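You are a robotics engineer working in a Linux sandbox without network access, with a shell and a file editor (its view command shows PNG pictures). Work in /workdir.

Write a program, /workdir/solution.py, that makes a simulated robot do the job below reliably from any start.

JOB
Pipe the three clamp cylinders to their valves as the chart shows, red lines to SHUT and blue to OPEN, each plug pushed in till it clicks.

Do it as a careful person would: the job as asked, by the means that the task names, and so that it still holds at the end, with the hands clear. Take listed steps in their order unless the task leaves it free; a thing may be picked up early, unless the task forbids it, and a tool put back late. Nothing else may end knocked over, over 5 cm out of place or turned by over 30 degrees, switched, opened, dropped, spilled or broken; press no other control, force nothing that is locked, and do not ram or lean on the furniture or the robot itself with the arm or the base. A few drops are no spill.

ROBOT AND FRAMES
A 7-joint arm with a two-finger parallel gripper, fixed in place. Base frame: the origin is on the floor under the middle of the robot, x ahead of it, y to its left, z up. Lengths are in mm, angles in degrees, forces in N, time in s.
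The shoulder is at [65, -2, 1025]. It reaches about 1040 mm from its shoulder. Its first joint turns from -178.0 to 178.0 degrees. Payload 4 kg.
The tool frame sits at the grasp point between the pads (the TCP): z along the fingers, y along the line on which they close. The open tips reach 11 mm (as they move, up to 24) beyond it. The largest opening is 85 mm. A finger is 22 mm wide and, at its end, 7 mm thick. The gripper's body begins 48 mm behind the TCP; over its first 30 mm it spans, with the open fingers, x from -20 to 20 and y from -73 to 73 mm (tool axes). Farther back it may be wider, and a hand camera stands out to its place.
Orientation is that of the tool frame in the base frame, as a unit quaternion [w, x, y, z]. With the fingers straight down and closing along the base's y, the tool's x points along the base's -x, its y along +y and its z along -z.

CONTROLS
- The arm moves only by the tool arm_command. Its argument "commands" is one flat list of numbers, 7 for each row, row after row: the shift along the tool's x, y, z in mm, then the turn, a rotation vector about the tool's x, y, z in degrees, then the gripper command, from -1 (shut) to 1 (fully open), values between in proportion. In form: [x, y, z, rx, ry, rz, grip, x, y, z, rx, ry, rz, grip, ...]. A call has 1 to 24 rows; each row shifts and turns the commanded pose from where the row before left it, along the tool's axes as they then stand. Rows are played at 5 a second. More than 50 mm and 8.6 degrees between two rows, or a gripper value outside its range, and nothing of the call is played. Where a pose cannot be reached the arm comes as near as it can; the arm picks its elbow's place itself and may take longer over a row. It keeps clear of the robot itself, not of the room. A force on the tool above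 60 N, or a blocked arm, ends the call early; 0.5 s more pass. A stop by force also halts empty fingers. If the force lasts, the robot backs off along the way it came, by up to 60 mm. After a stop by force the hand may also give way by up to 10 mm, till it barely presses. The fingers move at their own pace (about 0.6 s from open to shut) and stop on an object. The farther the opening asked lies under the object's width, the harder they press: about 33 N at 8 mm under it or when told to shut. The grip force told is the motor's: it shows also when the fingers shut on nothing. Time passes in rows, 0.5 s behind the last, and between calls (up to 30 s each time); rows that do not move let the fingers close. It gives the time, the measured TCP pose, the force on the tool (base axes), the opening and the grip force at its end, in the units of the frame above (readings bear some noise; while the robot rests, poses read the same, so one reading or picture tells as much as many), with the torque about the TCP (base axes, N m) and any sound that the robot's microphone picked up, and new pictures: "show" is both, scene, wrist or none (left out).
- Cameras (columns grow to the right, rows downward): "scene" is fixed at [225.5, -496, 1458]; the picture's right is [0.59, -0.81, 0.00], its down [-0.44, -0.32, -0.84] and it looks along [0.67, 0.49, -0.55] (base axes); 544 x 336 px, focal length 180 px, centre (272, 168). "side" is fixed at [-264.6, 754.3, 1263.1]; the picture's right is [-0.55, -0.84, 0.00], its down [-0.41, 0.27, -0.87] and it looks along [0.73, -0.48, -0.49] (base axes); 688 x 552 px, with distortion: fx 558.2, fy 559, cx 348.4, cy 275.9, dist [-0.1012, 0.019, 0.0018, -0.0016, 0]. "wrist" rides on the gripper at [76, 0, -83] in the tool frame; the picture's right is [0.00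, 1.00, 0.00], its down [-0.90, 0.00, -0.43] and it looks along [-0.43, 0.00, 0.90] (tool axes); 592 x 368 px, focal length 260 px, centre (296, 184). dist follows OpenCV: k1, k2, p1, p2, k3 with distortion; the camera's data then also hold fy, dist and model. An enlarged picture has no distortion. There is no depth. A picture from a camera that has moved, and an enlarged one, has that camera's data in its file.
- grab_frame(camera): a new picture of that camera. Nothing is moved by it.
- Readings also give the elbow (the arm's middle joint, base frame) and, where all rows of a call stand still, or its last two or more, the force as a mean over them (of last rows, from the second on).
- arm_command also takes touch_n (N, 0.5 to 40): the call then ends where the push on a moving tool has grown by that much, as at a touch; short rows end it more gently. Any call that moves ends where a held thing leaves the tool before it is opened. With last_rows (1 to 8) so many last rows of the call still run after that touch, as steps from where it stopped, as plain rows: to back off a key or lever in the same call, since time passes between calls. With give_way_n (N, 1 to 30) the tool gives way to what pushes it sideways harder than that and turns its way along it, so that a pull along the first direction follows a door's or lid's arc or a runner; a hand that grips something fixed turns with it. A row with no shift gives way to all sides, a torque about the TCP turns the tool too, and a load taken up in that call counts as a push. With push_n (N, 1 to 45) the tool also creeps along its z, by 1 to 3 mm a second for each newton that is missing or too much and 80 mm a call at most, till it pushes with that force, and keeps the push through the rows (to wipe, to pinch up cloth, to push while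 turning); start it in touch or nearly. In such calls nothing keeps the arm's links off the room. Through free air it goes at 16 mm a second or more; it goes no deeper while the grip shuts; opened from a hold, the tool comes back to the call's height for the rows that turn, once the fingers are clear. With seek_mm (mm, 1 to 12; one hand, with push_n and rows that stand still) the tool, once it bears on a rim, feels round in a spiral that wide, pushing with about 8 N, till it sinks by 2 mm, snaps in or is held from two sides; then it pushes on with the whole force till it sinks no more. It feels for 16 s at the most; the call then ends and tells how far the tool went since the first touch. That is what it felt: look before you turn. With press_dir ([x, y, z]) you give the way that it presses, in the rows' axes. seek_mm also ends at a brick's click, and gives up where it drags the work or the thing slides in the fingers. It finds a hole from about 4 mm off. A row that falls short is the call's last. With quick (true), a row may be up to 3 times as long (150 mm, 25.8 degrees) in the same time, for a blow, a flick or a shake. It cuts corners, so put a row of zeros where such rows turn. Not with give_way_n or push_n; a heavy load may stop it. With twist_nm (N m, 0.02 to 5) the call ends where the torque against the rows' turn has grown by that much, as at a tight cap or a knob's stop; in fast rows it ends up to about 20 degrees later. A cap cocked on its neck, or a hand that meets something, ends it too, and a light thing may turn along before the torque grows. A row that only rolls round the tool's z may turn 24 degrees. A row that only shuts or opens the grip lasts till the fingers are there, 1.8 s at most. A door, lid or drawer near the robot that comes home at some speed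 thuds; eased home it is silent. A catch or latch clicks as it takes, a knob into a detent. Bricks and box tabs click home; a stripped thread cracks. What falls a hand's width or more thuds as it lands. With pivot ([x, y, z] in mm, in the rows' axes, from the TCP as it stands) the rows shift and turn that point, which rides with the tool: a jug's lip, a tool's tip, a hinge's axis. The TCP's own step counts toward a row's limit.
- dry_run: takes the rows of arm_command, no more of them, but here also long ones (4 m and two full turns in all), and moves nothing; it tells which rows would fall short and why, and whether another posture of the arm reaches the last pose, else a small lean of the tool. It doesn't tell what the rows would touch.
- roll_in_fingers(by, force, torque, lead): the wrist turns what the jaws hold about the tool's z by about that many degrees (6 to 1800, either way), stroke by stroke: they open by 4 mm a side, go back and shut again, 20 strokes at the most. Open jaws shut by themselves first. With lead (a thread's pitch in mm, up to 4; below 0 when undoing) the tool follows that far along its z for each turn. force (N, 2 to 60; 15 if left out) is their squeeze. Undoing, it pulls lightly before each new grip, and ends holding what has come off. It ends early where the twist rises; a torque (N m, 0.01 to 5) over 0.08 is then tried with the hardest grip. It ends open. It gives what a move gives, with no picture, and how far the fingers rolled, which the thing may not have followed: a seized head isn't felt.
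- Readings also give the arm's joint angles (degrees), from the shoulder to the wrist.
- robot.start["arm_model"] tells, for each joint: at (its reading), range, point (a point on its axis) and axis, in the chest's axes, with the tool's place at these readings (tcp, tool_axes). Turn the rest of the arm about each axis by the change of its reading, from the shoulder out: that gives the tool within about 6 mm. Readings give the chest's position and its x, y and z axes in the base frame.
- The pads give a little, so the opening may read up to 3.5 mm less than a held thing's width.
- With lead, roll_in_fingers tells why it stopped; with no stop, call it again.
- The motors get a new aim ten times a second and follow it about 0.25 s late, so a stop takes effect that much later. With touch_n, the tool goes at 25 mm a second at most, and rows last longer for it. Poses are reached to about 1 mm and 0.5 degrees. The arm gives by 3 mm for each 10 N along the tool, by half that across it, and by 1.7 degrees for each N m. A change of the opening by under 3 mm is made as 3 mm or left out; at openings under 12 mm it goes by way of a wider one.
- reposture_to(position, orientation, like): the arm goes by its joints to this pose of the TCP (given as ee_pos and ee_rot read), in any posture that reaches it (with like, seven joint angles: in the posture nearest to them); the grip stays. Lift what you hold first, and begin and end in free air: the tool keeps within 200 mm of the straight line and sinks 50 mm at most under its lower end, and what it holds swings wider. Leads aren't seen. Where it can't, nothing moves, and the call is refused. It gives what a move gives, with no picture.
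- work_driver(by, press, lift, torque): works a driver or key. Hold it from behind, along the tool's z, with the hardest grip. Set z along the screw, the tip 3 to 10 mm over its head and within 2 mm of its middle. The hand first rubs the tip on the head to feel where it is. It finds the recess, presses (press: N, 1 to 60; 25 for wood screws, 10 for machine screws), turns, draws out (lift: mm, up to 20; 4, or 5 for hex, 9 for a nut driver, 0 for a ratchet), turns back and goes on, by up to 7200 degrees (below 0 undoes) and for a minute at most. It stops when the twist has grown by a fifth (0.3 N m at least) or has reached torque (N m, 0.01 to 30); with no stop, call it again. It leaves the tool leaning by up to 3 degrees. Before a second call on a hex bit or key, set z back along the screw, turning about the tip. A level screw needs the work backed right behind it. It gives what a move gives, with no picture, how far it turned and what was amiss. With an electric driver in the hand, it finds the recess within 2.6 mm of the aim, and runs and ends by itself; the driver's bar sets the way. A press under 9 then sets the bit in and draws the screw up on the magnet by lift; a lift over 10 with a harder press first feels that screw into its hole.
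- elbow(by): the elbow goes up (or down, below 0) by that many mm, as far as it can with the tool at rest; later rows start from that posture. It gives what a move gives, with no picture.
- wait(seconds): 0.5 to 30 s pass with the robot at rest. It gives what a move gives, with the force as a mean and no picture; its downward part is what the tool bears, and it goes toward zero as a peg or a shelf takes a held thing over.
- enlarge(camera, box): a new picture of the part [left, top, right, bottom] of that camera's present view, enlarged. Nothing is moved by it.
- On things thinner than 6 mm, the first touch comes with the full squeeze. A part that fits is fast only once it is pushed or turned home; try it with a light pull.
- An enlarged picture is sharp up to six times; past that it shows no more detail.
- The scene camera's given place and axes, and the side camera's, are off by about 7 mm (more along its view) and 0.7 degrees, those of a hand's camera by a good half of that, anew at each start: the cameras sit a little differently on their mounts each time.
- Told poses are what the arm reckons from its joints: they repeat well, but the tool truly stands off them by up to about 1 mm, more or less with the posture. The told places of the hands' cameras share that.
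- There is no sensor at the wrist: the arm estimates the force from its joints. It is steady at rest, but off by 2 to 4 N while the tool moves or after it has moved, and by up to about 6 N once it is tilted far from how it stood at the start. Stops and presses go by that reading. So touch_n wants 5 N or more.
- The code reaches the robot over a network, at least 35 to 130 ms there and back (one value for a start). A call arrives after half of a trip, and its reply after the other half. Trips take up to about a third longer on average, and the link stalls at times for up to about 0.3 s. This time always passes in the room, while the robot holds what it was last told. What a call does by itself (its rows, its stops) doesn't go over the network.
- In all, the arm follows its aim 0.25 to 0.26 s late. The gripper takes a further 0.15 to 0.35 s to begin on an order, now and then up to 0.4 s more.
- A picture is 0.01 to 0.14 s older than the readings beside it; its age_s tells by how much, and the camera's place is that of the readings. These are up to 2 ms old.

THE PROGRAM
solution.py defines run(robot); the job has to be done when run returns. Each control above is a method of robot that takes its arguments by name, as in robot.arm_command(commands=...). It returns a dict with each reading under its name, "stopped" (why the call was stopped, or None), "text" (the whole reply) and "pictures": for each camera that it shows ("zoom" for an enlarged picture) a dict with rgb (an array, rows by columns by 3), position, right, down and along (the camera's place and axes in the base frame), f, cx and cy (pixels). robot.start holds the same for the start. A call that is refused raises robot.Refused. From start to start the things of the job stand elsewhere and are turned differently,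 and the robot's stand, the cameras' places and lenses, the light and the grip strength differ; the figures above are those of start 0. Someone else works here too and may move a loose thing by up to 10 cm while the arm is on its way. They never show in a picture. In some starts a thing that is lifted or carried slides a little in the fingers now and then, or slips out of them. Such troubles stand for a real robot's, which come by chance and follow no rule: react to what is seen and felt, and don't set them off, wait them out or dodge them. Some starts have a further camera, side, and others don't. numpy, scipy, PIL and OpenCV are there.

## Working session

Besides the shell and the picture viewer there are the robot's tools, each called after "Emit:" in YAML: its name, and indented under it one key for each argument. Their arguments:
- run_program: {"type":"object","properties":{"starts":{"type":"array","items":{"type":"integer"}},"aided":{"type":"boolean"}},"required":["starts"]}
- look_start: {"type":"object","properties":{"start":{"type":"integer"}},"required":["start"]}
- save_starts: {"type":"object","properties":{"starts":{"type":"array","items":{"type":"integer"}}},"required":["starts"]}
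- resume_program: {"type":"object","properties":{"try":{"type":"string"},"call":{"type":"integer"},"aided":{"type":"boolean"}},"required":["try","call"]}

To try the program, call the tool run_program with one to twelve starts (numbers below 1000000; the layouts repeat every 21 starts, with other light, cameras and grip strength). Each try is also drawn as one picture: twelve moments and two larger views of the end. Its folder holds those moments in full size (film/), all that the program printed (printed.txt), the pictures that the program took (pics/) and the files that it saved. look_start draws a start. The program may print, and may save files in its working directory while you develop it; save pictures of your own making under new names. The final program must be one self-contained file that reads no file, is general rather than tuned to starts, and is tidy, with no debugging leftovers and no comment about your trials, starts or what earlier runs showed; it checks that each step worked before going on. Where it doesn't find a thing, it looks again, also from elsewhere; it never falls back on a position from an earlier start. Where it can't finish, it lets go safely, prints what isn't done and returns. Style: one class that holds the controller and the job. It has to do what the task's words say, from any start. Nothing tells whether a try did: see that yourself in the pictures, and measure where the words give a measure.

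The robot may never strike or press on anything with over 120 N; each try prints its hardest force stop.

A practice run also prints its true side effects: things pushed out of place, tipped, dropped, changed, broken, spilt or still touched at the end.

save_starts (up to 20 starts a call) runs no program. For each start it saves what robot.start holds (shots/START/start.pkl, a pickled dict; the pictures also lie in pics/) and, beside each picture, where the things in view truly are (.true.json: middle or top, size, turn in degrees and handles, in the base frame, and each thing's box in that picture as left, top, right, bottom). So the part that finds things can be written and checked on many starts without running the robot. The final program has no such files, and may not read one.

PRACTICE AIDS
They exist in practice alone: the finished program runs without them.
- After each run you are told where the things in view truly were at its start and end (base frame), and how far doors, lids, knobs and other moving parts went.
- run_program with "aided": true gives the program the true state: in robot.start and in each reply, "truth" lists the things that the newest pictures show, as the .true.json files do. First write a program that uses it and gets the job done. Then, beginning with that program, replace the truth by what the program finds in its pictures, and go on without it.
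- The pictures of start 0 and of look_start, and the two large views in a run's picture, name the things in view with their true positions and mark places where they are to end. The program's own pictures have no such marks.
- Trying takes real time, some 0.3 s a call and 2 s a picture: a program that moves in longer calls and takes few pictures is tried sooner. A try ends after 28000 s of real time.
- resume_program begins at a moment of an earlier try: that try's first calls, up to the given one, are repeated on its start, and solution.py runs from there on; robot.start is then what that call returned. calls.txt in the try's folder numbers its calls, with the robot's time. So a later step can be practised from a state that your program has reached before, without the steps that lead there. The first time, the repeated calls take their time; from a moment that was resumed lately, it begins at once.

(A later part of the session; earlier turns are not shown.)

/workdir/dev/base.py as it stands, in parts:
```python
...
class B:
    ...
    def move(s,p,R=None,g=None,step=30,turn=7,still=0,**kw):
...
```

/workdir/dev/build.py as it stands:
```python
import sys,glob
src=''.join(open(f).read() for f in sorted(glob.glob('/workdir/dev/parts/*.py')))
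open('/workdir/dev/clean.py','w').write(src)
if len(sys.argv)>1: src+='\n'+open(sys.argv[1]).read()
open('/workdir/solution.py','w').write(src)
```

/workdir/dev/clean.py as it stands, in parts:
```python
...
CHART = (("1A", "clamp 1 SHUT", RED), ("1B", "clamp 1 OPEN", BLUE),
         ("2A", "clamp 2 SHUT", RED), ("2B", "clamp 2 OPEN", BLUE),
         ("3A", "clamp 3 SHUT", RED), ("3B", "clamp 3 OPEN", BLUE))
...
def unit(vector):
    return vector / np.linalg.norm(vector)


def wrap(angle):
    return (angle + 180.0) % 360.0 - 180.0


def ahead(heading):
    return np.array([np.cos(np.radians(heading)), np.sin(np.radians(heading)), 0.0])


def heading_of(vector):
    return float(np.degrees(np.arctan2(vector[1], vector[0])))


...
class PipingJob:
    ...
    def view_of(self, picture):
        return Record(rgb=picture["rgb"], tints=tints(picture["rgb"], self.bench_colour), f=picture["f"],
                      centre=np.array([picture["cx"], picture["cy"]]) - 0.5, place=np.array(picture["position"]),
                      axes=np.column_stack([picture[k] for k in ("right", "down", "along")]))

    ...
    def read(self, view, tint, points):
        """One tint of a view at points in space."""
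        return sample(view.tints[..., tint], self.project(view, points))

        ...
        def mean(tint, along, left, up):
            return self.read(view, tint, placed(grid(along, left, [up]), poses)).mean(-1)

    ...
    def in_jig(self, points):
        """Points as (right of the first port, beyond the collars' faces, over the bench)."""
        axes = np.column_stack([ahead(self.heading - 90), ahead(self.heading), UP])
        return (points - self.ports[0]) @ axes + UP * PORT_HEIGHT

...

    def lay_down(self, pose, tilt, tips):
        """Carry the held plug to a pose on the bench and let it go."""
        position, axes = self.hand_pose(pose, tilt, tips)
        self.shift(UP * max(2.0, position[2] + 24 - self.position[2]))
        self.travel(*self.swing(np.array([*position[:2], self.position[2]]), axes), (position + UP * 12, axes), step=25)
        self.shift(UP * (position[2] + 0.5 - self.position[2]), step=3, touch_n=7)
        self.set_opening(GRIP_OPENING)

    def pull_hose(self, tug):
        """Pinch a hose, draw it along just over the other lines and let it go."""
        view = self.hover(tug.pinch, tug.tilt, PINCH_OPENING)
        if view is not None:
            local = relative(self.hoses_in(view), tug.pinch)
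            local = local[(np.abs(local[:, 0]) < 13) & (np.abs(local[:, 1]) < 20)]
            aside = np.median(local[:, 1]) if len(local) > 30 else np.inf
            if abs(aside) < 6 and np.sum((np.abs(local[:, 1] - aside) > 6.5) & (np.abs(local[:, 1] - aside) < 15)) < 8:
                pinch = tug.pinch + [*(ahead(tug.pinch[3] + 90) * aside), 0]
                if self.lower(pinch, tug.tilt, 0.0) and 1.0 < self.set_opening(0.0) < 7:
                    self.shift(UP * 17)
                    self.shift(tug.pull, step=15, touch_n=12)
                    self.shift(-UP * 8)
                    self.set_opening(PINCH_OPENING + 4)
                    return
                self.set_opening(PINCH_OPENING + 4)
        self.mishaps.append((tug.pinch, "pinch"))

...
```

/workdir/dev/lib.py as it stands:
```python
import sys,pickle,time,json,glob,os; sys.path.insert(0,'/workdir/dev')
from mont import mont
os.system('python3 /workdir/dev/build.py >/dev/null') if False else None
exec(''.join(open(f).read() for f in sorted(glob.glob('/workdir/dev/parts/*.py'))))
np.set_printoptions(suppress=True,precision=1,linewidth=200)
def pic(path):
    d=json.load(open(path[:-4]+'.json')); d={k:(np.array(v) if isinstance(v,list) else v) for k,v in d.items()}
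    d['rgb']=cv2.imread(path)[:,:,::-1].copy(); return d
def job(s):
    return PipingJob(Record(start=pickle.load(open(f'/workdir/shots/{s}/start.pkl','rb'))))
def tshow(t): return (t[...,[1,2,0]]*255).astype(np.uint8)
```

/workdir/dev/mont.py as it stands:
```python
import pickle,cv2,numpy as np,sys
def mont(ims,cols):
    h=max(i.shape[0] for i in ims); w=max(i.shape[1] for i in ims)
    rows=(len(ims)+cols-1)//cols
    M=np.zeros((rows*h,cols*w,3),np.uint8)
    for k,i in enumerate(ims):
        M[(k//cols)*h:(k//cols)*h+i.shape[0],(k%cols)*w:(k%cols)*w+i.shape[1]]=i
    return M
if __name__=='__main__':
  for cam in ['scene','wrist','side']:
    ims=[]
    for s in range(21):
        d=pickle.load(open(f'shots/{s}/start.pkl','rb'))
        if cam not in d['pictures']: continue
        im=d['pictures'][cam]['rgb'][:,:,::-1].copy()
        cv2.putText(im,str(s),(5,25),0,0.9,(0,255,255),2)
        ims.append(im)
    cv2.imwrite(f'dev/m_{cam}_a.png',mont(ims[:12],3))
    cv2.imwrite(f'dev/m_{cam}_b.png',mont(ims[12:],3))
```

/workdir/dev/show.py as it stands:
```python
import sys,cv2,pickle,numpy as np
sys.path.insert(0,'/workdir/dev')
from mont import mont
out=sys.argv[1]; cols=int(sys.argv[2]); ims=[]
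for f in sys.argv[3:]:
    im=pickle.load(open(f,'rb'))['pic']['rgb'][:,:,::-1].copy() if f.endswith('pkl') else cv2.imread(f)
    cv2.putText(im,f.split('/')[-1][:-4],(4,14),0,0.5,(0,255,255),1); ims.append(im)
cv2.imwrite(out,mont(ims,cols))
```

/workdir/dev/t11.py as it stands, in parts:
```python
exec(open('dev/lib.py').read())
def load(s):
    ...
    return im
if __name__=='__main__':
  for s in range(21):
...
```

```bash
cd /workdir/runs && echo S9; awk '/> plug_in.* [02] \(/,/< plug_in/' 015_start9/log.txt | awk '/< take/,/< push_home/' | sed 's/^ *//' | grep -v "^>" | cut -c1-100 | head -120; tail -1 015_start9/log.txt
```

```text
S9
< take True 0.1s
#191 truth [-110.  -104.5    6.7] -35.0 91 in tool [-1.   0.1 20.3]
< nose_in_hand [22.4 -0.1 26.6] 0.0s
#192 arm_ 24  [  0.  -50.9  59.7] F [-2.  -0.8 -0.7] w 16.1 t 308.1
#193 arm_ 1  [ -0.3 -50.9  60.2] F [-2.4 -0.7 -0.4] w 16.1 t 308.8
< carry True 0.0s
#194 truth [ -0.4 -47.2  40.7] -133.0 91 in tool [-1.5 -0.2 19.8]
< nose_in_hand [21.4 -0.9 26.3] 0.0s
#195 arm_ 2  [  0.9 -32.   60. ] F [-1.8 -1.  -0.7] w 16.1 t 309.9
#196 arm_ 12 {'touch_n': 11} [  0.7 -17.9  59.8] F [-1.6 -2.   0.3] w 16.1 t 312.6 stopped in row 11
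#197 arm_ 10 {'touch_n': 19} [  0.6 -16.   59.2] F [-1.6 -2.3  0.3] w 16.1 t 314.7 stopped in row 8
#198 arm_ 4  [  0.8 -19.9  58.7] F [-2.3  1.5 -1.9] w 16.1 t 316.1
#199 arm_ 10 {'touch_n': 25} [  0.6 -15.9  59. ] F [-1.8 -3.  -1.3] w 16.1 t 318.9 stopped in row 10
#200 arm_ 4  [  0.8 -19.2  58.8] F [-2.1  2.2 -4. ] w 16.1 t 320.3
#201 arm_ 7  [  1.5 -41.6  59.7] F [-2.8 -0.9 -1.5] w 16.1 t 322.2
< push_home False 0.0s
< take True 0.1s
#219 truth [-112.1 -103.8    6.7] -43.0 90 in tool [-1.2  0.2 20.4]
< nose_in_hand [22.6 -0.1 26.7] 0.0s
#220 arm_ 24  [ -0.1 -50.4  59.1] F [-1.6 -0.1  0.2] w 16.1 t 357.4
#221 arm_ 1  [ -0.1 -50.5  59.6] F [-1.8 -0.2  0.6] w 16.1 t 358.2
< carry True 0.0s
#222 truth [ -0.4 -47.2  39.7] -134.0 90 in tool [-1.9 -0.3 20.1]
< nose_in_hand [21.8 -0.7 26.5] 0.0s
#223 arm_ 2  [  1.1 -31.7  59.7] F [-0.8 -0.2 -1. ] w 16.1 t 359.2
#224 arm_ 12 {'touch_n': 11} [  0.7 -17.8  59.8] F [-2.2 -2.2 -1.2] w 16.1 t 362.0 stopped in row 11
#225 arm_ 10 {'touch_n': 19} [  0.7 -15.9  59.2] F [-1.6 -1.3 -1.2] w 16.1 t 364.2 stopped in row 8
#226 arm_ 4  [  0.6 -16.3  58.9] F [-1.6  7.8 -6.6] w 16.1 t 365.6
#227 arm_ 3  [  0.7 -16.2  59. ] F [-2.2  1.9 -4.2] w 16.1 t 366.7
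< push_home True 0.0s
< take True 0.1s
#267 truth [ -93.7 -178.7    6.7] -44.0 90 in tool [-2.7 -0.2 19.8]
< nose_in_hand [21.6 -0.2 26.4] 0.0s
#268 arm_ 24  [ 72.8 -79.2  80. ] F [-0.6  0.2 -0.4] w 16.4 t 428.5
#269 arm_ 3  [ 72.4 -50.6  60.6] F [-1.1 -1.6 -2.2] w 16.1 t 429.6
< carry True 0.0s
#270 truth [ 72.4 -47.9  40.7] -134.0 90 in tool [-2.5  0.  19.9]
< nose_in_hand [20.8 -0.8 26.2] 0.0s
#271 arm_ 2  [ 73.3 -31.4  60.1] F [-0.1 -1.4 -2.2] w 16.1 t 430.7
#272 arm_ 2  [ 72.6 -30.5  60.1] F [-0.3 -1.3 -2.4] w 16.1 t 431.6
#273 arm_ 12 {'touch_n': 11} [ 72.5 -16.8  59.8] F [-0.4 -1.6 -1. ] w 16.1 t 434.4 stopped in row 11
#274 arm_ 10 {'touch_n': 19} [ 72.6 -16.   59.4] F [-0.1 -2.3 -1.3] w 16.1 t 436.5 stopped in row 8
#275 arm_ 4  [ 72.7 -19.1  59.2] F [-0.8  2.2 -4.1] w 16.1 t 437.9
#276 arm_ 10 {'touch_n': 25} [ 72.8 -15.8  59.6] F [-0.4 -4.9 -0.9] w 16.1 t 440.7 stopped in row 10
#277 arm_ 4  [ 72.7 -18.6  59. ] F [-1.6  1.6 -4.7] w 16.1 t 442.1
#278 arm_ 7  [ 73.1 -41.1  60. ] F [-0.3 -0.6  0. ] w 16.1 t 444.0
< push_home False 0.0s
< take True 0.1s
#297 truth [ -95.8 -178.     6.7] -47.0 90 in tool [-0.4 -0.3 20.8]
< nose_in_hand [23.3  0.  26.9] 0.0s
#298 arm_ 24  [ 71.8 -50.6  60. ] F [-0.3 -0.8  0.8] w 16.1 t 479.4
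< carry True 0.0s
#299 truth [ 71.7 -45.7  39.7] -134.0 90 in tool [-0.7 -0.1 20.9]
< nose_in_hand [22.4 -0.3 26.6] 0.0s
#300 arm_ 2  [ 72.  -31.9  60. ] F [-0.5  0.5 -1.1] w 16.1 t 480.4
#301 arm_ 2  [ 72.5 -32.9  60.4] F [-0.3  0.6 -1.5] w 16.1 t 481.4
#302 arm_ 2  [ 72.3 -32.2  59. ] F [-0.1 -0.2 -1.1] w 16.1 t 482.4
#303 arm_ 12 {'touch_n': 11} [ 72.8 -18.5  59.9] F [ 0.6 -0.8 -1.8] w 16.1 t 485.2 stopped in row 11
#304 arm_ 10 {'touch_n': 19} [ 72.5 -16.1  58.5] F [ 0.6  0.8 -2.2] w 16.1 t 487.3 stopped in row 8
#305 arm_ 4  [ 72.7 -20.7  58.5] F [ 1.3  2.7 -3.5] w 16.1 t 488.6
#306 arm_ 10 {'touch_n': 25} [ 72.6 -15.8  58.6] F [ 1.1 -3.  -0.5] w 16.1 t 491.5 stopped in row 10
#307 arm_ 4  [ 72.6 -18.6  58.5] F [ 1.7  3.4 -3.3] w 16.1 t 492.9
#308 arm_ 7  [ 71.9 -42.4  58.8] F [-0.   0.8 -0.4] w 16.1 t 494.9
< push_home False 0.0s
< take True 0.1s
#327 truth [ -95.8 -178.     6.7] -53.0 90 in tool [-1.9  0.4 20. ]
< nose_in_hand [21.9 -0.1 26.5] 0.0s
#328 arm_ 24  [ 72.5 -51.   60. ] F [-2.   0.7 -0.5] w 16.1 t 528.1
< carry True 0.0s
#329 truth [ 72.4 -47.9  40.7] -134.0 90 in tool [-1.9 -0.  19.5]
< nose_in_hand [20.9 -0.8 26.2] 0.0s
#330 arm_ 3  [ 72.6 -31.   59.5] F [-0.7  0.3 -0.3] w 16.1 t 529.3
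#331 arm_ 12 {'touch_n': 11} [ 72.4 -17.4  59.6] F [-2.9 -2.1  0.2] w 16.1 t 532.0 stopped in row 11
#332 arm_ 10 {'touch_n': 19} [ 72.3 -16.2  59.5] F [-2.5 -1.7 -0.4] w 16.1 t 534.1 stopped in row 7
#333 arm_ 4  [ 72.6 -19.5  59.5] F [-2.4  2.7 -4.3] w 16.1 t 535.5
#334 arm_ 10 {'touch_n': 25} [ 72.6 -16.   59.8] F [-1.7 -3.4  0.3] w 16.1 t 538.2 stopped in row 10
#335 arm_ 4  [ 72.4 -18.7  59.2] F [-1.6  2.5 -4.1] w 16.1 t 539.6
#336 arm_ 7  [ 72.7 -40.9  60.3] F [-0.4  0.1 -0.7] w 16.1 t 541.6
< push_home False 0.0s
< take True 0.1s
#353 truth [ -97.2 -179.5    6.7] -58.0 90 in tool [-2.5 -0.2 19.9]
< nose_in_hand [21.1  0.  26.3] 0.0s
#354 arm_ 24  [ 73.8 -51.2  59.3] F [-1.3 -1.  -1.6] w 16.1 t 573.1
< carry True 0.0s
#355 truth [ 73.1 -48.6  39.7] -135.0 90 in tool [-2.6 -0.5 19.6]
< nose_in_hand [20.3 -0.7 26. ] 0.0s
#356 arm_ 3  [ 72.3 -30.4  60.1] F [-1.7 -0.6 -0.5] w 16.1 t 574.4
#357 arm_ 12 {'touch_n': 11} [ 72.5 -16.9  59.7] F [-1.9 -0.8 -1.7] w 16.1 t 577.2 stopped in row 11
#358 arm_ 10 {'touch_n': 19} [ 72.5 -16.3  59.8] F [-1.6 -1.4 -1.9] w 16.1 t 579.1 stopped in row 7
#359 arm_ 4  [ 72.3 -18.9  59.7] F [-1.7  3.  -1.8] w 16.1 t 580.5
#360 arm_ 10 {'touch_n': 25} [ 72.5 -16.   59.8] F [-2.2 -1.3 -0.9] w 16.1 t 583.1 stopped in row 10
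#361 arm_ 4  [ 72.4 -18.9  59.5] F [-2.2  3.2 -3.7] w 16.1 t 584.5
#362 arm_ 6  [ 72.2 -40.4  60.2] F [-0.2  0.9 -1.9] w 16.1 t 586.3
< push_home False 0.0s
< take True 0.0s
#381 truth [ -97.9 -180.2    6.7] -60.0 90 in tool [-0.8  0.3 20.4]
< nose_in_hand [23.3 -0.4 26.9] 0.0s
#382 arm_ 24  [ 72.2 -50.5  59.4] F [-2.1 -1.4  0.6] w 16.4 t 620.0
< carry True 0.0s
#383 truth [ 71.7 -45.7  39.7] -133.0 91 in tool [-0.6 -0.4 20.3]
< nose_in_hand [22.5 -0.7 26.6] 0.0s
#384 arm_ 2  [ 72.1 -32.4  60.1] F [-0.9 -1.2  0.9] w 16.1 t 621.0
#385 arm_ 12 {'touch_n': 11} [ 72.5 -18.3  59.6] F [-0.7 -0.4 -1.7] w 16.1 t 623.9 stopped in row 12
#386 arm_ 10 {'touch_n': 19} [ 72.5 -15.7  59.1] F [-1.2 -1.8 -0.3] w 16.1 t 626.0 stopped in row 8
#387 arm_ 4  [ 72.5 -16.3  58.6] F [-1.2  8.7 -5.8] w 16.1 t 627.4
#388 arm_ 3  [ 72.6 -16.2  58.8] F [-1.8  2.5 -3. ] w 16.1 t 628.6
< push_home True 0.0s
mount [-4.6 -2.1  0.2  0.1 -0.1 -0.1] bench 740.2537335860791
```

```bash
mkdir -p /workdir/dev && cd /workdir && cat > dev/t14.py <<'E'
exec(open('dev/lib.py').read())
def acts(d):
    out=[]
    with open(d+'/acts.pkl','rb') as f:
        while True:
            try: out.append(pickle.load(f))
            except EOFError: return out
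def scene(d,n):
    s=pickle.load(open(f'{d}/sv{n:02d}.pkl','rb')); st=pickle.load(open(f"{d}/{s['state']}",'rb')); return s,st
def cases(dirs):
    C=[]
    for d in dirs:
        A=acts(d); last=None
        for n,name,a,r in A:
            if name=='take': last=a[0]; grip=a[1]; continue
            if name=='carry': continue
            if name=='lay_down' and grip!='light': continue
            s,st=scene(d,n); s2,_=scene(d,n+1)
            if name=='pull_hose':
                t=a[0]; L=min([l for l in s['lines'] if l.ends[0].colour==t.colour],key=lambda l:np.linalg.norm(l.path-t.pinch[:3],axis=1).min())
                k=np.argmin(np.linalg.norm(L.path-t.pinch[:3],axis=1))
                e=int(np.linalg.norm(L.ends[1].pose[:2]-t.rest[:2])<np.linalg.norm(L.ends[0].pose[:2]-t.rest[:2]))
                if L.ends[e].port is not None: e=1-e
                ends,path=(L.ends,L.path) if e==0 else (L.ends[::-1],L.path[::-1]); k=k if e==0 else len(path)-1-k
                at=np.linalg.norm(np.diff(path[:k+1],axis=0),axis=1).sum(); move=np.r_[t.pull[:2],0]
            else:
                L,e=min([(l,e) for l in s['lines'] for e in (0,1)],key=lambda q:np.linalg.norm(q[0].ends[q[1]].pose-last.pose))
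                ends,path=(L.ends,L.path) if e==0 else (L.ends[::-1],L.path[::-1]); at=None; move=(a[0]-last.pose)[[0,1,3]]
            c=[(l,e) for l in s2['lines'] for e in (0,1) if l.ends[0].colour==ends[0].colour]
            l2,e2=min(c,key=lambda q:np.linalg.norm(q[0].ends[1-q[1]].pose[:2]-ends[1].pose[:2])+0.3*np.linalg.norm(q[0].ends[q[1]].pose[:2]-ends[0].pose[:2]-move[:2]))
            C.append(Record(d=d,n=n,ends=ends,path=path,at=at,move=move,after=l2.ends[e2].pose,mate_after=l2.ends[1-e2].pose,path_after=l2.path if e2==0 else l2.path[::-1],st=st))
    return C
N=20
def chain(c):
    run=np.r_[0,np.cumsum(np.linalg.norm(np.diff(c.path,axis=0),axis=1))]
    hose=np.column_stack([np.interp(np.linspace(0,run[-1],N+1),run,c.path[:,k]) for k in (0,1)])
    f=[hose[i]+ahead(e.pose[3])[:2]*34 for i,e in ((0,c.ends[0]),(-1,c.ends[1]))]
    return np.vstack([f[0],hose,f[1]])
def relax(nodes,anchor,spring,drag,stiff,it=8):
    # nodes (B,n,2)
    d=np.diff(nodes,axis=1); ln=np.linalg.norm(d,axis=2); th=np.unwrap(np.arctan2(d[...,1],d[...,0]),axis=1); n=nodes.shape[1]
    D=np.diff(np.eye(n-1),axis=0); K=np.zeros((n+1,n+1)); K[2:,2:]=D.T@(stiff[:,None]*D)
    q=np.hstack([nodes[:,0],th]); low=np.tri(n,n-1,-1); x=nodes
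    for eps in np.geomspace(8,0.3,it):
        w=drag/np.maximum(np.linalg.norm(x-nodes,axis=2),eps)
        seg=ln[...,None]*np.stack([np.cos(q[:,2:]),np.sin(q[:,2:])],-1)
        J=np.zeros((len(q),n,2,n+1)); J[:,:,0,0]=J[:,:,1,1]=1
        J[:,:,0,2:]=-low*seg[:,None,:,1]; J[:,:,1,2:]=low*seg[:,None,:,0]; J=J.reshape(len(q),2*n,n+1)
        pull=(w[...,None]*(nodes-x)+spring[...,None]*(anchor-x)).reshape(len(q),-1,1); Jt=J.transpose(0,2,1)
        q=q+np.linalg.solve(K+Jt@(np.repeat(w+spring,2,axis=1)[...,None]*J),Jt@pull-(q@K)[...,None])[...,0]
        seg=ln[...,None]*np.stack([np.cos(q[:,2:]),np.sin(q[:,2:])],-1)
        x=q[:,None,:2]+low@seg
    return x
def sim(c,k,p,rel=3,lift=60,steps=8,kend=1.5):
    x=chain(c)[None]; n=x.shape[1]; x0=x.copy()
    drag=np.ones(n); drag[[0,1,-2,-1]]=p; stiff=np.full(n-2,k); stiff[[0,-1]]*=kend
    fixed=np.zeros(n)
    if c.ends[1].port is not None: fixed[-2:]=50; drag[-5:]=0.1
    if c.at is None: g=0; mid=c.ends[0].pose[:2]
    else: g=1+int(c.at/533*N); mid=x[0,g:g+2].mean(0)
    held=fixed.copy(); held[g:g+2]=50; dr=drag*np.where(np.abs(np.arange(n)-g-0.5)*26.6<lift,0.2,1)
    for t in np.arange(1,steps+1)/steps:
        a=np.radians(c.move[2]*t); R=np.array([[np.cos(a),-np.sin(a)],[np.sin(a),np.cos(a)]])
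        an=x0.copy(); an[0,g:g+2]=mid+(x0[0,g:g+2]-mid)@R.T+c.move[:2]*t
        x=relax(x,an,held[None],dr[None],stiff,5)
    for _ in range(rel): x=relax(x,x0,fixed[None],drag[None],stiff,5)
    x=x[0]; u=unit(x[0]-x[1]); return np.r_[x[1]+24*u,heading_of(u)],x
def errs(C,*a,**k):
    E=[]
    for c in C:
        p,x=sim(c,*a,**k); E.append([np.linalg.norm(p[:2]-c.after[:2]),abs(wrap(p[2]-c.after[3]))])
    return np.array(E)
if __name__=='__main__':
    C=cases(sorted(glob.glob('runs/015_*'))); tug=np.array([c.at is not None for c in C]); print(len(C),tug.sum())
    E=np.array([[np.linalg.norm(c.ends[0].pose[:2]+c.move[:2]-c.after[:2]),abs(wrap(c.ends[0].pose[3]+c.move[2]-c.after[3]))] for c in C]); print('rigid',E[tug].mean(0),E[~tug].mean(0))
    for k in (100,300,600,1000,2000,4000):
        for p in (1,2.5,6):
            E=errs(C,float(k),p); print(k,p,E[tug].mean(0),np.median(E[tug],0),E[~tug].mean(0),np.median(E[~tug],0))
E
python3 dev/t14.py
```

```text
34 16
rigid [68.5 15.4] [3.2 6.6]
100 1 [62.4 29.5] [63.7 19.4] [4.6 9.8] [3.4 5.1]
100 2.5 [78.7 41.3] [87.5 23.1] [3.8 7.7] [3.  3.7]
100 6 [80.9 53.1] [79.2 37.1] [3.2 6.9] [2.6 2.1]
300 1 [59.8 20.6] [37. 10.] [4.9 8.5] [3.5 5. ]
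300 2.5 [60.8 28.1] [59.3 16.2] [3.9 5.1] [3.1 2.4]
300 6 [70.6 29. ] [87.3 13.7] [3.  4.2] [2.7 1.9]
600 1 [76.1 20. ] [45.5 23.3] [5.2 8.3] [4.1 6.5]
600 2.5 [60.7 24.3] [40.5 12.7] [3.8 5.4] [3.2 4. ]
600 6 [61.4 30. ] [62.8 17.1] [3.1 3.3] [2.8 1.6]
1000 1 [95.5 29.1] [68.2 21.9] [ 7.  10.2] [4.1 8.3]
1000 2.5 [69.7 26.5] [39.9 21.2] [4. 7.] [3.3 5.2]
1000 6 [61. 29.] [51.9 21.7] [3.3 4.3] [2.9 2.2]
2000 1 [106.8  37.5] [70.7 22.3] [10.2 11.7] [4.2 9. ]
2000 2.5 [88.5 27.8] [53.9 21.1] [5.9 9.5] [3.1 7.2]
2000 6 [66.7 26.2] [38.6 19.3] [3.9 6.9] [3.2 4.6]
4000 1 [97.9 35.9] [76.  27.3] [13.4 14.8] [ 4.4 10.1]
4000 2.5 [98.4 36.5] [61.5 23.8] [ 9.1 12.1] [3.6 8.6]
4000 6 [80.7 28. ] [48.1 25.1] [5.8 9.1] [3.1 6.9]
```

```bash
cd /workdir && cat > dev/t15.py <<'E'
__name__='x'; exec(open('dev/t14.py').read())
C=cases(sorted(glob.glob('runs/015_*')))
for c in C:
    if c.at is None: continue
    j=job(0); vars(j).update(c.st); J=lambda p:np.r_[j.in_jig(np.r_[p[:2],0])[:2],wrap(p[-1]-j.heading)].round().astype(int)
    print(c.d[-7:],c.n,c.ends[1].port,'at',round(c.at),'mv',j.in_jig(j.ports[0]+np.r_[c.move[:2],0])[:2].round(),J(c.ends[0].pose),'->',J(c.after),'sim',J(sim(c,300.,1)[0]),J(sim(c,600.,2.5)[0]),J(sim(c,1500.,6)[0]))
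E
python3 dev/t15.py; cd runs/015_start5; python3 ../../dev/show.py ../../dev/v.png 2 sv01_*.jpg sv02_*.jpg sv03_*.jpg sv05_*.jpg sv09_*.jpg sv14_*.jpg
```

```text
_start1 9 0 at 30 mv [-170.   -0.] [353 -56 -63] -> [182 -20 -24] sim [176 -25 -44] [188 -38 -53] [184 -45 -32]
_start1 10 0 at 40 mv [-12. -43.] [182 -20 -24] -> [146 -44   5] sim [150 -50   6] [159 -57  -4] [161 -59  -7]
start15 1 None at 177 mv [147. -85.] [-25 -22  80] -> [  63 -123   93] sim [131 -61  68] [130 -63  69] [129 -64  69]
_start5 1 None at 176 mv [164. -44.] [-18 -45  88] -> [143 -56  59] sim [146 -61  80] [145 -62  77] [145 -64  74]
_start5 3 0 at 98 mv [-116.  -31.] [454 -35 -69] -> [341 -64 -71] sim [351 -80 -78] [345 -75 -80] [345 -74 -79]
_start5 4 0 at 160 mv [-147.   85.] [341 -64 -71] -> [153  -6 -61] sim [ 227  -55 -104] [ 225  -45 -109] [ 224  -35 -114]
_start5 5 0 at 150 mv [-164.  -44.] [153  -6 -61] -> [153  -6 -61] sim [-16 -52 -66] [-22 -48 -71] [-46 -18  14]
_start5 6 0 at 110 mv [-104.  -60.] [153  -6 -61] -> [153  -6 -61] sim [ 38 -55 -58] [ 37 -52 -72] [ 35 -50 -25]
_start5 7 0 at 130 mv [-104.  -60.] [153  -6 -61] -> [153  -6 -61] sim [ 37 -54 -58] [ 36 -51 -71] [ 33 -48 -24]
_start5 8 None at 61 mv [116.  31.] [ 89 -42  -5] -> [ 90 -43  -5] sim [193  -2  48] [186 -10  53] [187 -11  46]
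_start5 9 None at 173 mv [164. -44.] [ 90 -43  -5] -> [ 90 -43  -5] sim [ 197 -100   63] [211 -96  64] [229 -90  54]
_start5 10 None at 100 mv [147. -85.] [  73 -122  113] -> [ 220 -183   79] sim [ 217 -182   66] [ 217 -182   64] [ 216 -183   68]
_start5 11 0 at 76 mv [164. -44.] [208  -4 -35] -> [366 -70 -56] sim [326 -32   5] [317 -33  10] [318 -34   5]
_start5 13 0 at 90 mv [ 85. -85.] [345 -77 -56] -> [ 368 -113  -11] sim [ 378 -115   -9] [ 372 -114   -6] [ 375 -115  -14]
_start5 24 None at 357 mv [ 43. -12.] [  -3 -198   83] -> [  39 -201   85] sim [  35 -203   88] [  35 -202   88] [  35 -201   89]
_start9 1 None at 187 mv [104. -60.] [ 29 -54  97] -> [138 -65  73] sim [137 -58  76] [135 -61  76] [135 -64  75]
```

View /workdir/dev/v.png

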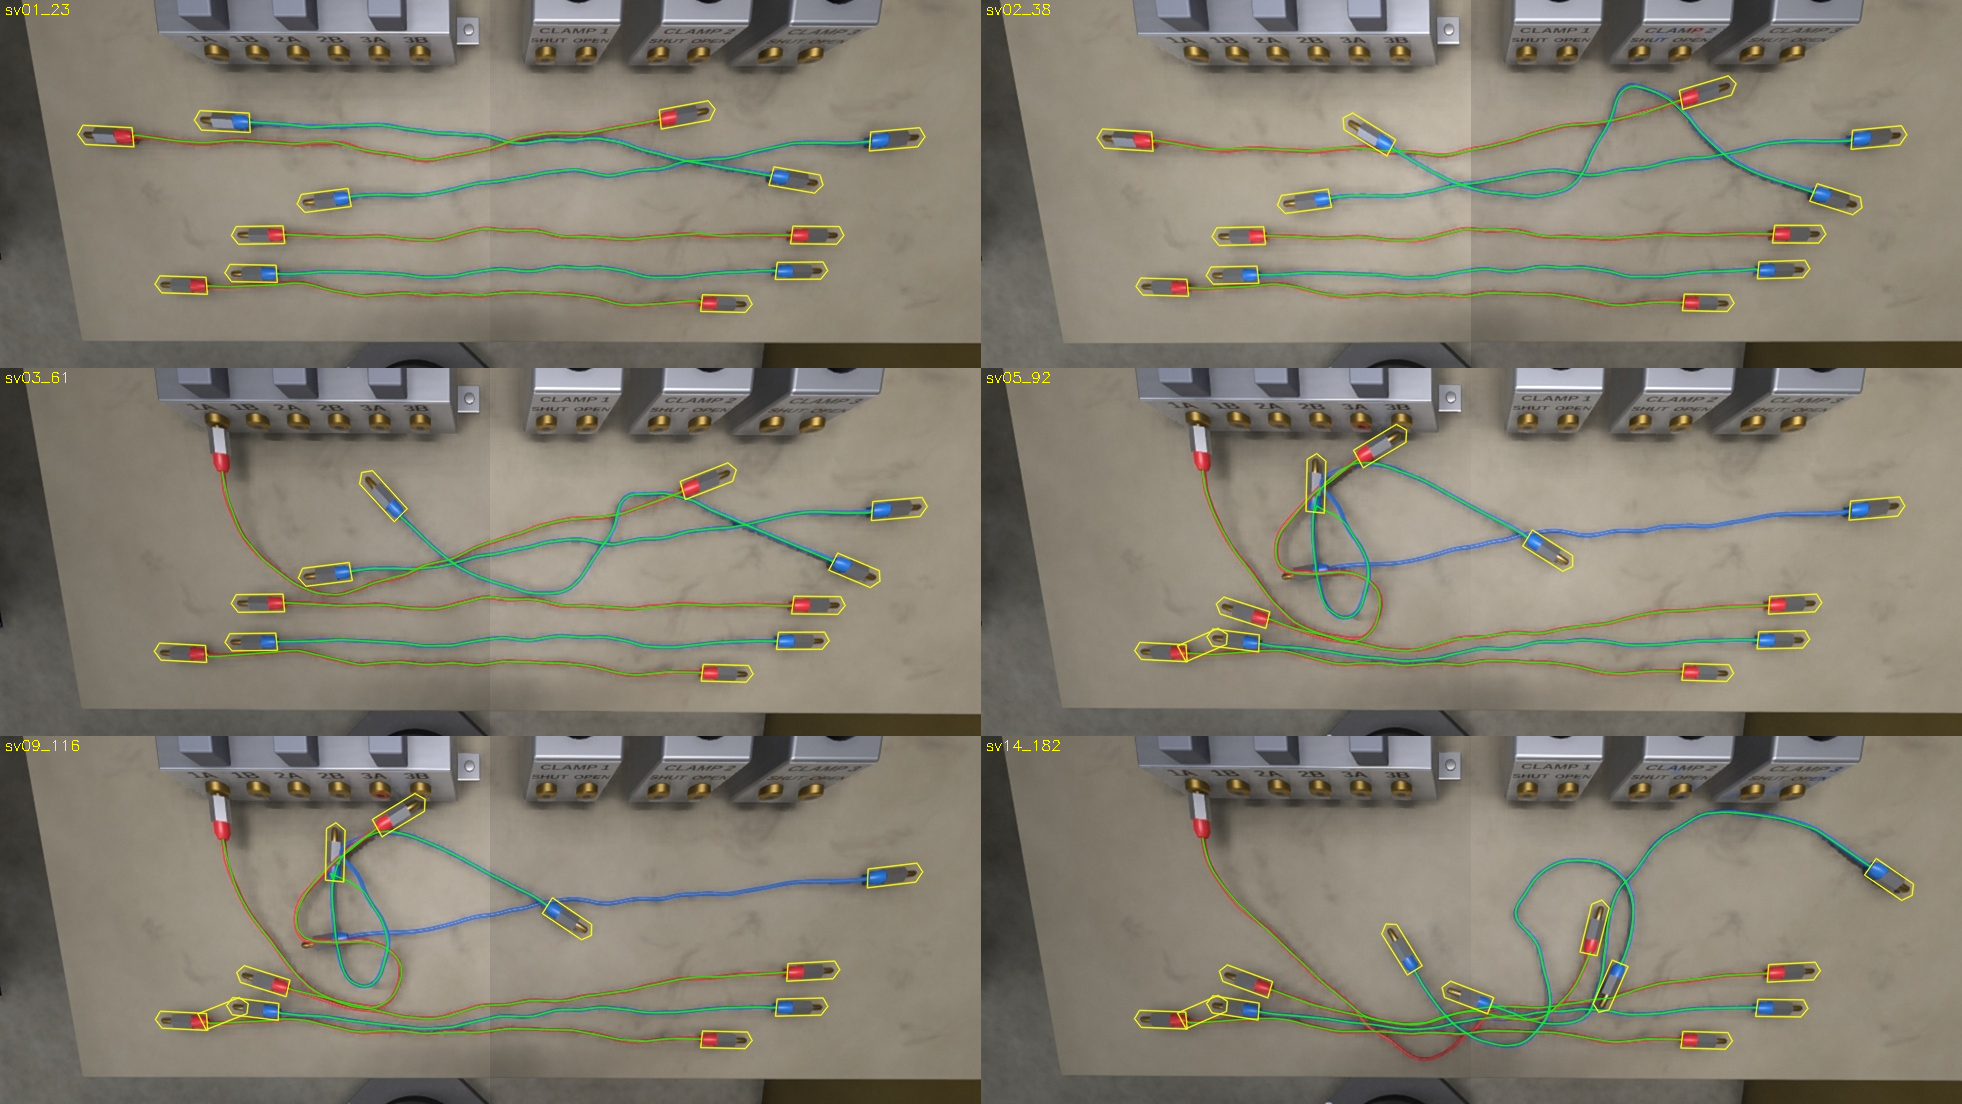

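```bash
cd /workdir/runs && for d in 015_start1 015_start15; do grep -B7 "< take False" $d/log.txt | sed 's/^ *//' | cut -c1-110; done; echo; grep -h "> work_on" 01[45]*/log.txt | grep -E "\->(6|7|8|9|10|11) " | grep -o " m[0-9]*" | tr -d '\n'; echo; grep -E "> work_on|< free_place" 015_start1/log.txt | head -9 | cut -c1-90; tail -qn1 01[45]*/log.txt; python3 - <<'E'
import pickle
m=pickle.load(open('/workdir/shots/0/start.pkl','rb'))['arm_model']; print(m['range'])
E
```

```text
< grips_for ['firm', 'light'] 0.0s
> plug_in scene B[ -93.9 -166.8   91. ]s1.55 B[453.7 -66.6 -73.5]s1.67 3 (#223)
> take scene B[ -93.9 -166.8   91. ]s1.55 firm (#223)
#224 arm_ 19  [ -45.4 -166.5   88.4] F [ 0.1 -0.4  1. ] w 22.6 t 364.8
#225 truth [ -25.2 -200.3    6.5] 37.0 91 in tool [-40.6 -33.9  73.9]
> grips_for B[ -93.2 -166.9   91. ]s2.00 view .. .. (#225)
< grips_for ['light'] 0.0s
< take False 0.0s
> lower [  64.6 -132.    91.6] 0.0 4.8 (#196)
#197 arm_ 4  [  64.7 -131.2   48. ] F [-1.6  0.3 -0.8] w 23.3 t 324.1
#198 arm_ 2  [  64.3 -132.4   43.7] F [-0.8 -0.1  0. ] w 23.3 t 325.1
#199 arm_ 7 {'touch_n': 7} [  64.2 -130.8   30. ] F [-1.1  3.2  2.9] w 23.7 t 327.1
< lower True 0.0s
#200 arm_ 1  [  64.  -127.7   39.3] F [-0.4  1.1 17.8] w 2.2 t 328.3
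#201 arm_ 1  [  62.9 -127.    39.4] F [-0.8  1.  -0.1] w 23.7 t 330.4
< take False 0.1s

 m41 m42 m42 m40 m9 m37 m23 m43 m42 m38 m39 m43 m47 m42 m13 m16 m11 m24 m16 m43 m47 m45 m44 m4 m4 m5 m45 m44 m46 m47 m42 m28 m27 m28 m27 m27 m29 m25 m22 m27 m23 m28 m36 m31 m32 m40 m35 m38 m46 m17 m25 m22 m33 m45 m47
 > work_on scene task R[-83.9 -53.7  97.2]s1.57->0 m29 (#26)
 > work_on scene task R[-82.9 -14.4  77.7]s1.57->0 m45 (#40)
   < free_place [-75.8 -63.9  77.7] 0.0s
 > work_on scene task B[ 29.5 -58.5  77.7]s1.54->1 m28 (#54)
   < free_place [ -41.2 -115.1   77.7] 0.0s
 > work_on scene task B[ -42.8 -118.5   83. ]s1.55->1 m42 (#68)
   < free_place [ -78.2 -139.7   83. ] 0.0s
 > work_on scene task B[ -78.5 -142.1   84.8]s1.56->1 m43 (#82)
   < free_place [-113.8 -149.2   84.8] 0.0s
mount [ -1.7   2.  -11.1   0.4  -0.4  -0.4] bench 740.4537335860791
mount [ 0.9 -0.8 -2.4 -0.1 -0.1  0.6] bench 740.5537335860791
mount [-1.2 -1.6  0.8 -0.1 -0.4  0.5] bench 741.0537335860791
mount [-3.5 -2.  -2.8 -0.   0.2 -0.2] bench 740.1537335860792
mount [-4.6 -2.1  0.2  0.1 -0.1 -0.1] bench 740.2537335860791
[[-175.0, 175.0], [-126.0, 126.0], [-175.0, 175.0], [2.0, 145.0], [-175.0, 175.0], [-117.0, 117.0], [-175.0, 175.0]]
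```

```bash
cd /workdir && cat > dev/t16.py <<'E'
exec(open('dev/lib.py').read())
import re
def seat_pics(d):
    L=open(d+'/log.txt').read().split('\n'); out=[]
    st=pickle.load(open(sorted(glob.glob(d+'/state*.pkl'),key=os.path.getmtime)[-1],'rb'))
    for i,l in enumerate(L):
        if '> push_home' in l: port=int(l.split()[2])
        if '< push_home True' in l:
            n=int(re.search(r'#(\d+)',L[i+2]).group(1))+1; out.append((port,n))
    return st,out
if __name__=='__main__':
  ims=[]
  for d in sorted(glob.glob('runs/01[45]_*')):
    st,P=seat_pics(d); j=job(0); vars(j).update(st); files=sorted(glob.glob(d+'/pics/*zoom.png')); res=[]
    calls=[l.split() for l in open(d+'/calls.txt') if l[0].isdigit()]; en=[int(c[0]) for c in calls if c[-1]=='enlarge']
    for port,n in P:
        v=j.view_of(pic(files[en.index(n)])); fw=ahead(j.heading); col=CHART[port%6][2]
        al=np.arange(-45,-12,0.1); pts=j.ports[port]+al[:,None,None]*fw+np.array([[0,0,6.2]])+np.array([-1.5,0,1.5])[:,None]*ahead(j.heading+90)
        t=j.read(v,col,pts).mean(1); res.append(al[np.flatnonzero(t>0.5)[-1]])
        if '15_start15' in d: ims.append(cv2.resize(v.rgb[:,146:446,::-1],None,fx=0.6,fy=0.6))
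    print(d,[p for p,_ in P],np.array(res))
  cv2.imwrite('dev/v.png',mont(ims,6))
E
python3 dev/t16.py
```

```text
runs/014_start0 [1, 7, 0, 6, 3, 9, 2, 8, 5, 11, 4, 10] [-22.9 -23.6 -22.4 -23.3 -24.8 -22.3 -22.8 -22.8 -23.2 -22.7 -23.2 -22.8]
runs/015_start1 [1, 7, 0, 6, 3, 9, 2, 8, 5, 11, 4, 10] [-22.1 -22.2 -22.7 -23.  -22.3 -21.5 -21.7 -23.1 -22.3 -22.5 -22.7 -22.1]
runs/015_start15 [1, 7, 0, 6, 3, 9, 2, 8, 5, 11, 4, 10] [-21.8 -23.1 -22.  -22.9 -21.8 -26.1 -21.4 -23.2 -21.9 -23.  -22.6 -23.1]
runs/015_start5 [0, 6, 1, 7, 3, 9, 2, 8, 5, 11, 4, 10] [-23.1 -22.6 -22.1 -22.9 -22.7 -23.  -22.5 -22.3 -22.5 -22.8 -22.1 -22. ]
runs/015_start9 [1, 7, 3, 9, 0, 6, 2, 8, 5, 11, 4, 10] [-23.  -22.2 -23.4 -22.9 -23.6 -22.8 -22.8 -22.4 -23.8 -23.2 -23.7 -22.5]
```

View /workdir/dev/v.png

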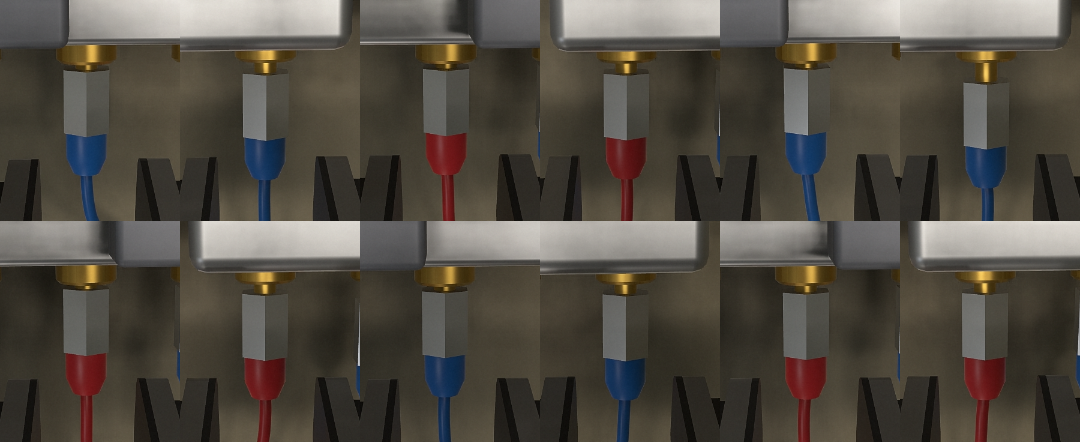

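```bash
cd /workdir/runs && awk '/> plug_in/{n++} n==1' 015_start1/log.txt | sed -n 12,24p | sed 's/^ *//' | cut -c1-200; sed -n 36,42p 015_start1/calls.txt; cd /workdir; python3 - <<'E'
import pickle
s=pickle.load(open('shots/0/start.pkl','rb')); print(s.keys())
E
```

```text
#33 arm_ 2  [-78.7 -50.9  26.5] F [ 0.9 -0.2  1.3] w 23.0 t 58.1
< lower True 0.0s
#34 arm_ 1  [-78.8 -50.9  26.4] F [ 0.8 -0.3  1.5] w 16.0 t 59.4
< take True 0.0s
> nose_in_hand (#34)
#35 truth [-84.  -51.2   6.5] 53.0 90 in tool [-0.3  0.4 20.6]
< nose_in_hand [22.6  0.2 26.7] 0.0s
> carry 0 R[473.8 -23.6 -78.8]s1.67 (#35)
#36 arm_ 24  [-64.1 -54.3  83.6] F [-0.4 -0.1  1.7] w 0.0 t 60.9 stopped in row 5
< carry False 0.0s
< plug_in None 0.1s
< work_on True 0.1s
#37 arm_ 4  [-64.2 -54.5 170.6] F [-0.8 -0.8  2.6] w 0.0 t 62.3
36 60.9 s arm_command
37 62.3 s arm_command
38 66.2 s arm_command
39 66.3 s enlarge
40 66.4 s enlarge
41 72.3 s arm_command
42 72.5 s enlarge
dict_keys(['stopped', 'text', 'clock', 'ee_pos', 'ee_rot', 'wrist_force', 'moment', 'grip_width', 'gripper_force', 'joint angles', 'elbow', 'chest position', 'chest axes', 'pictures', 'arm_model'])
```

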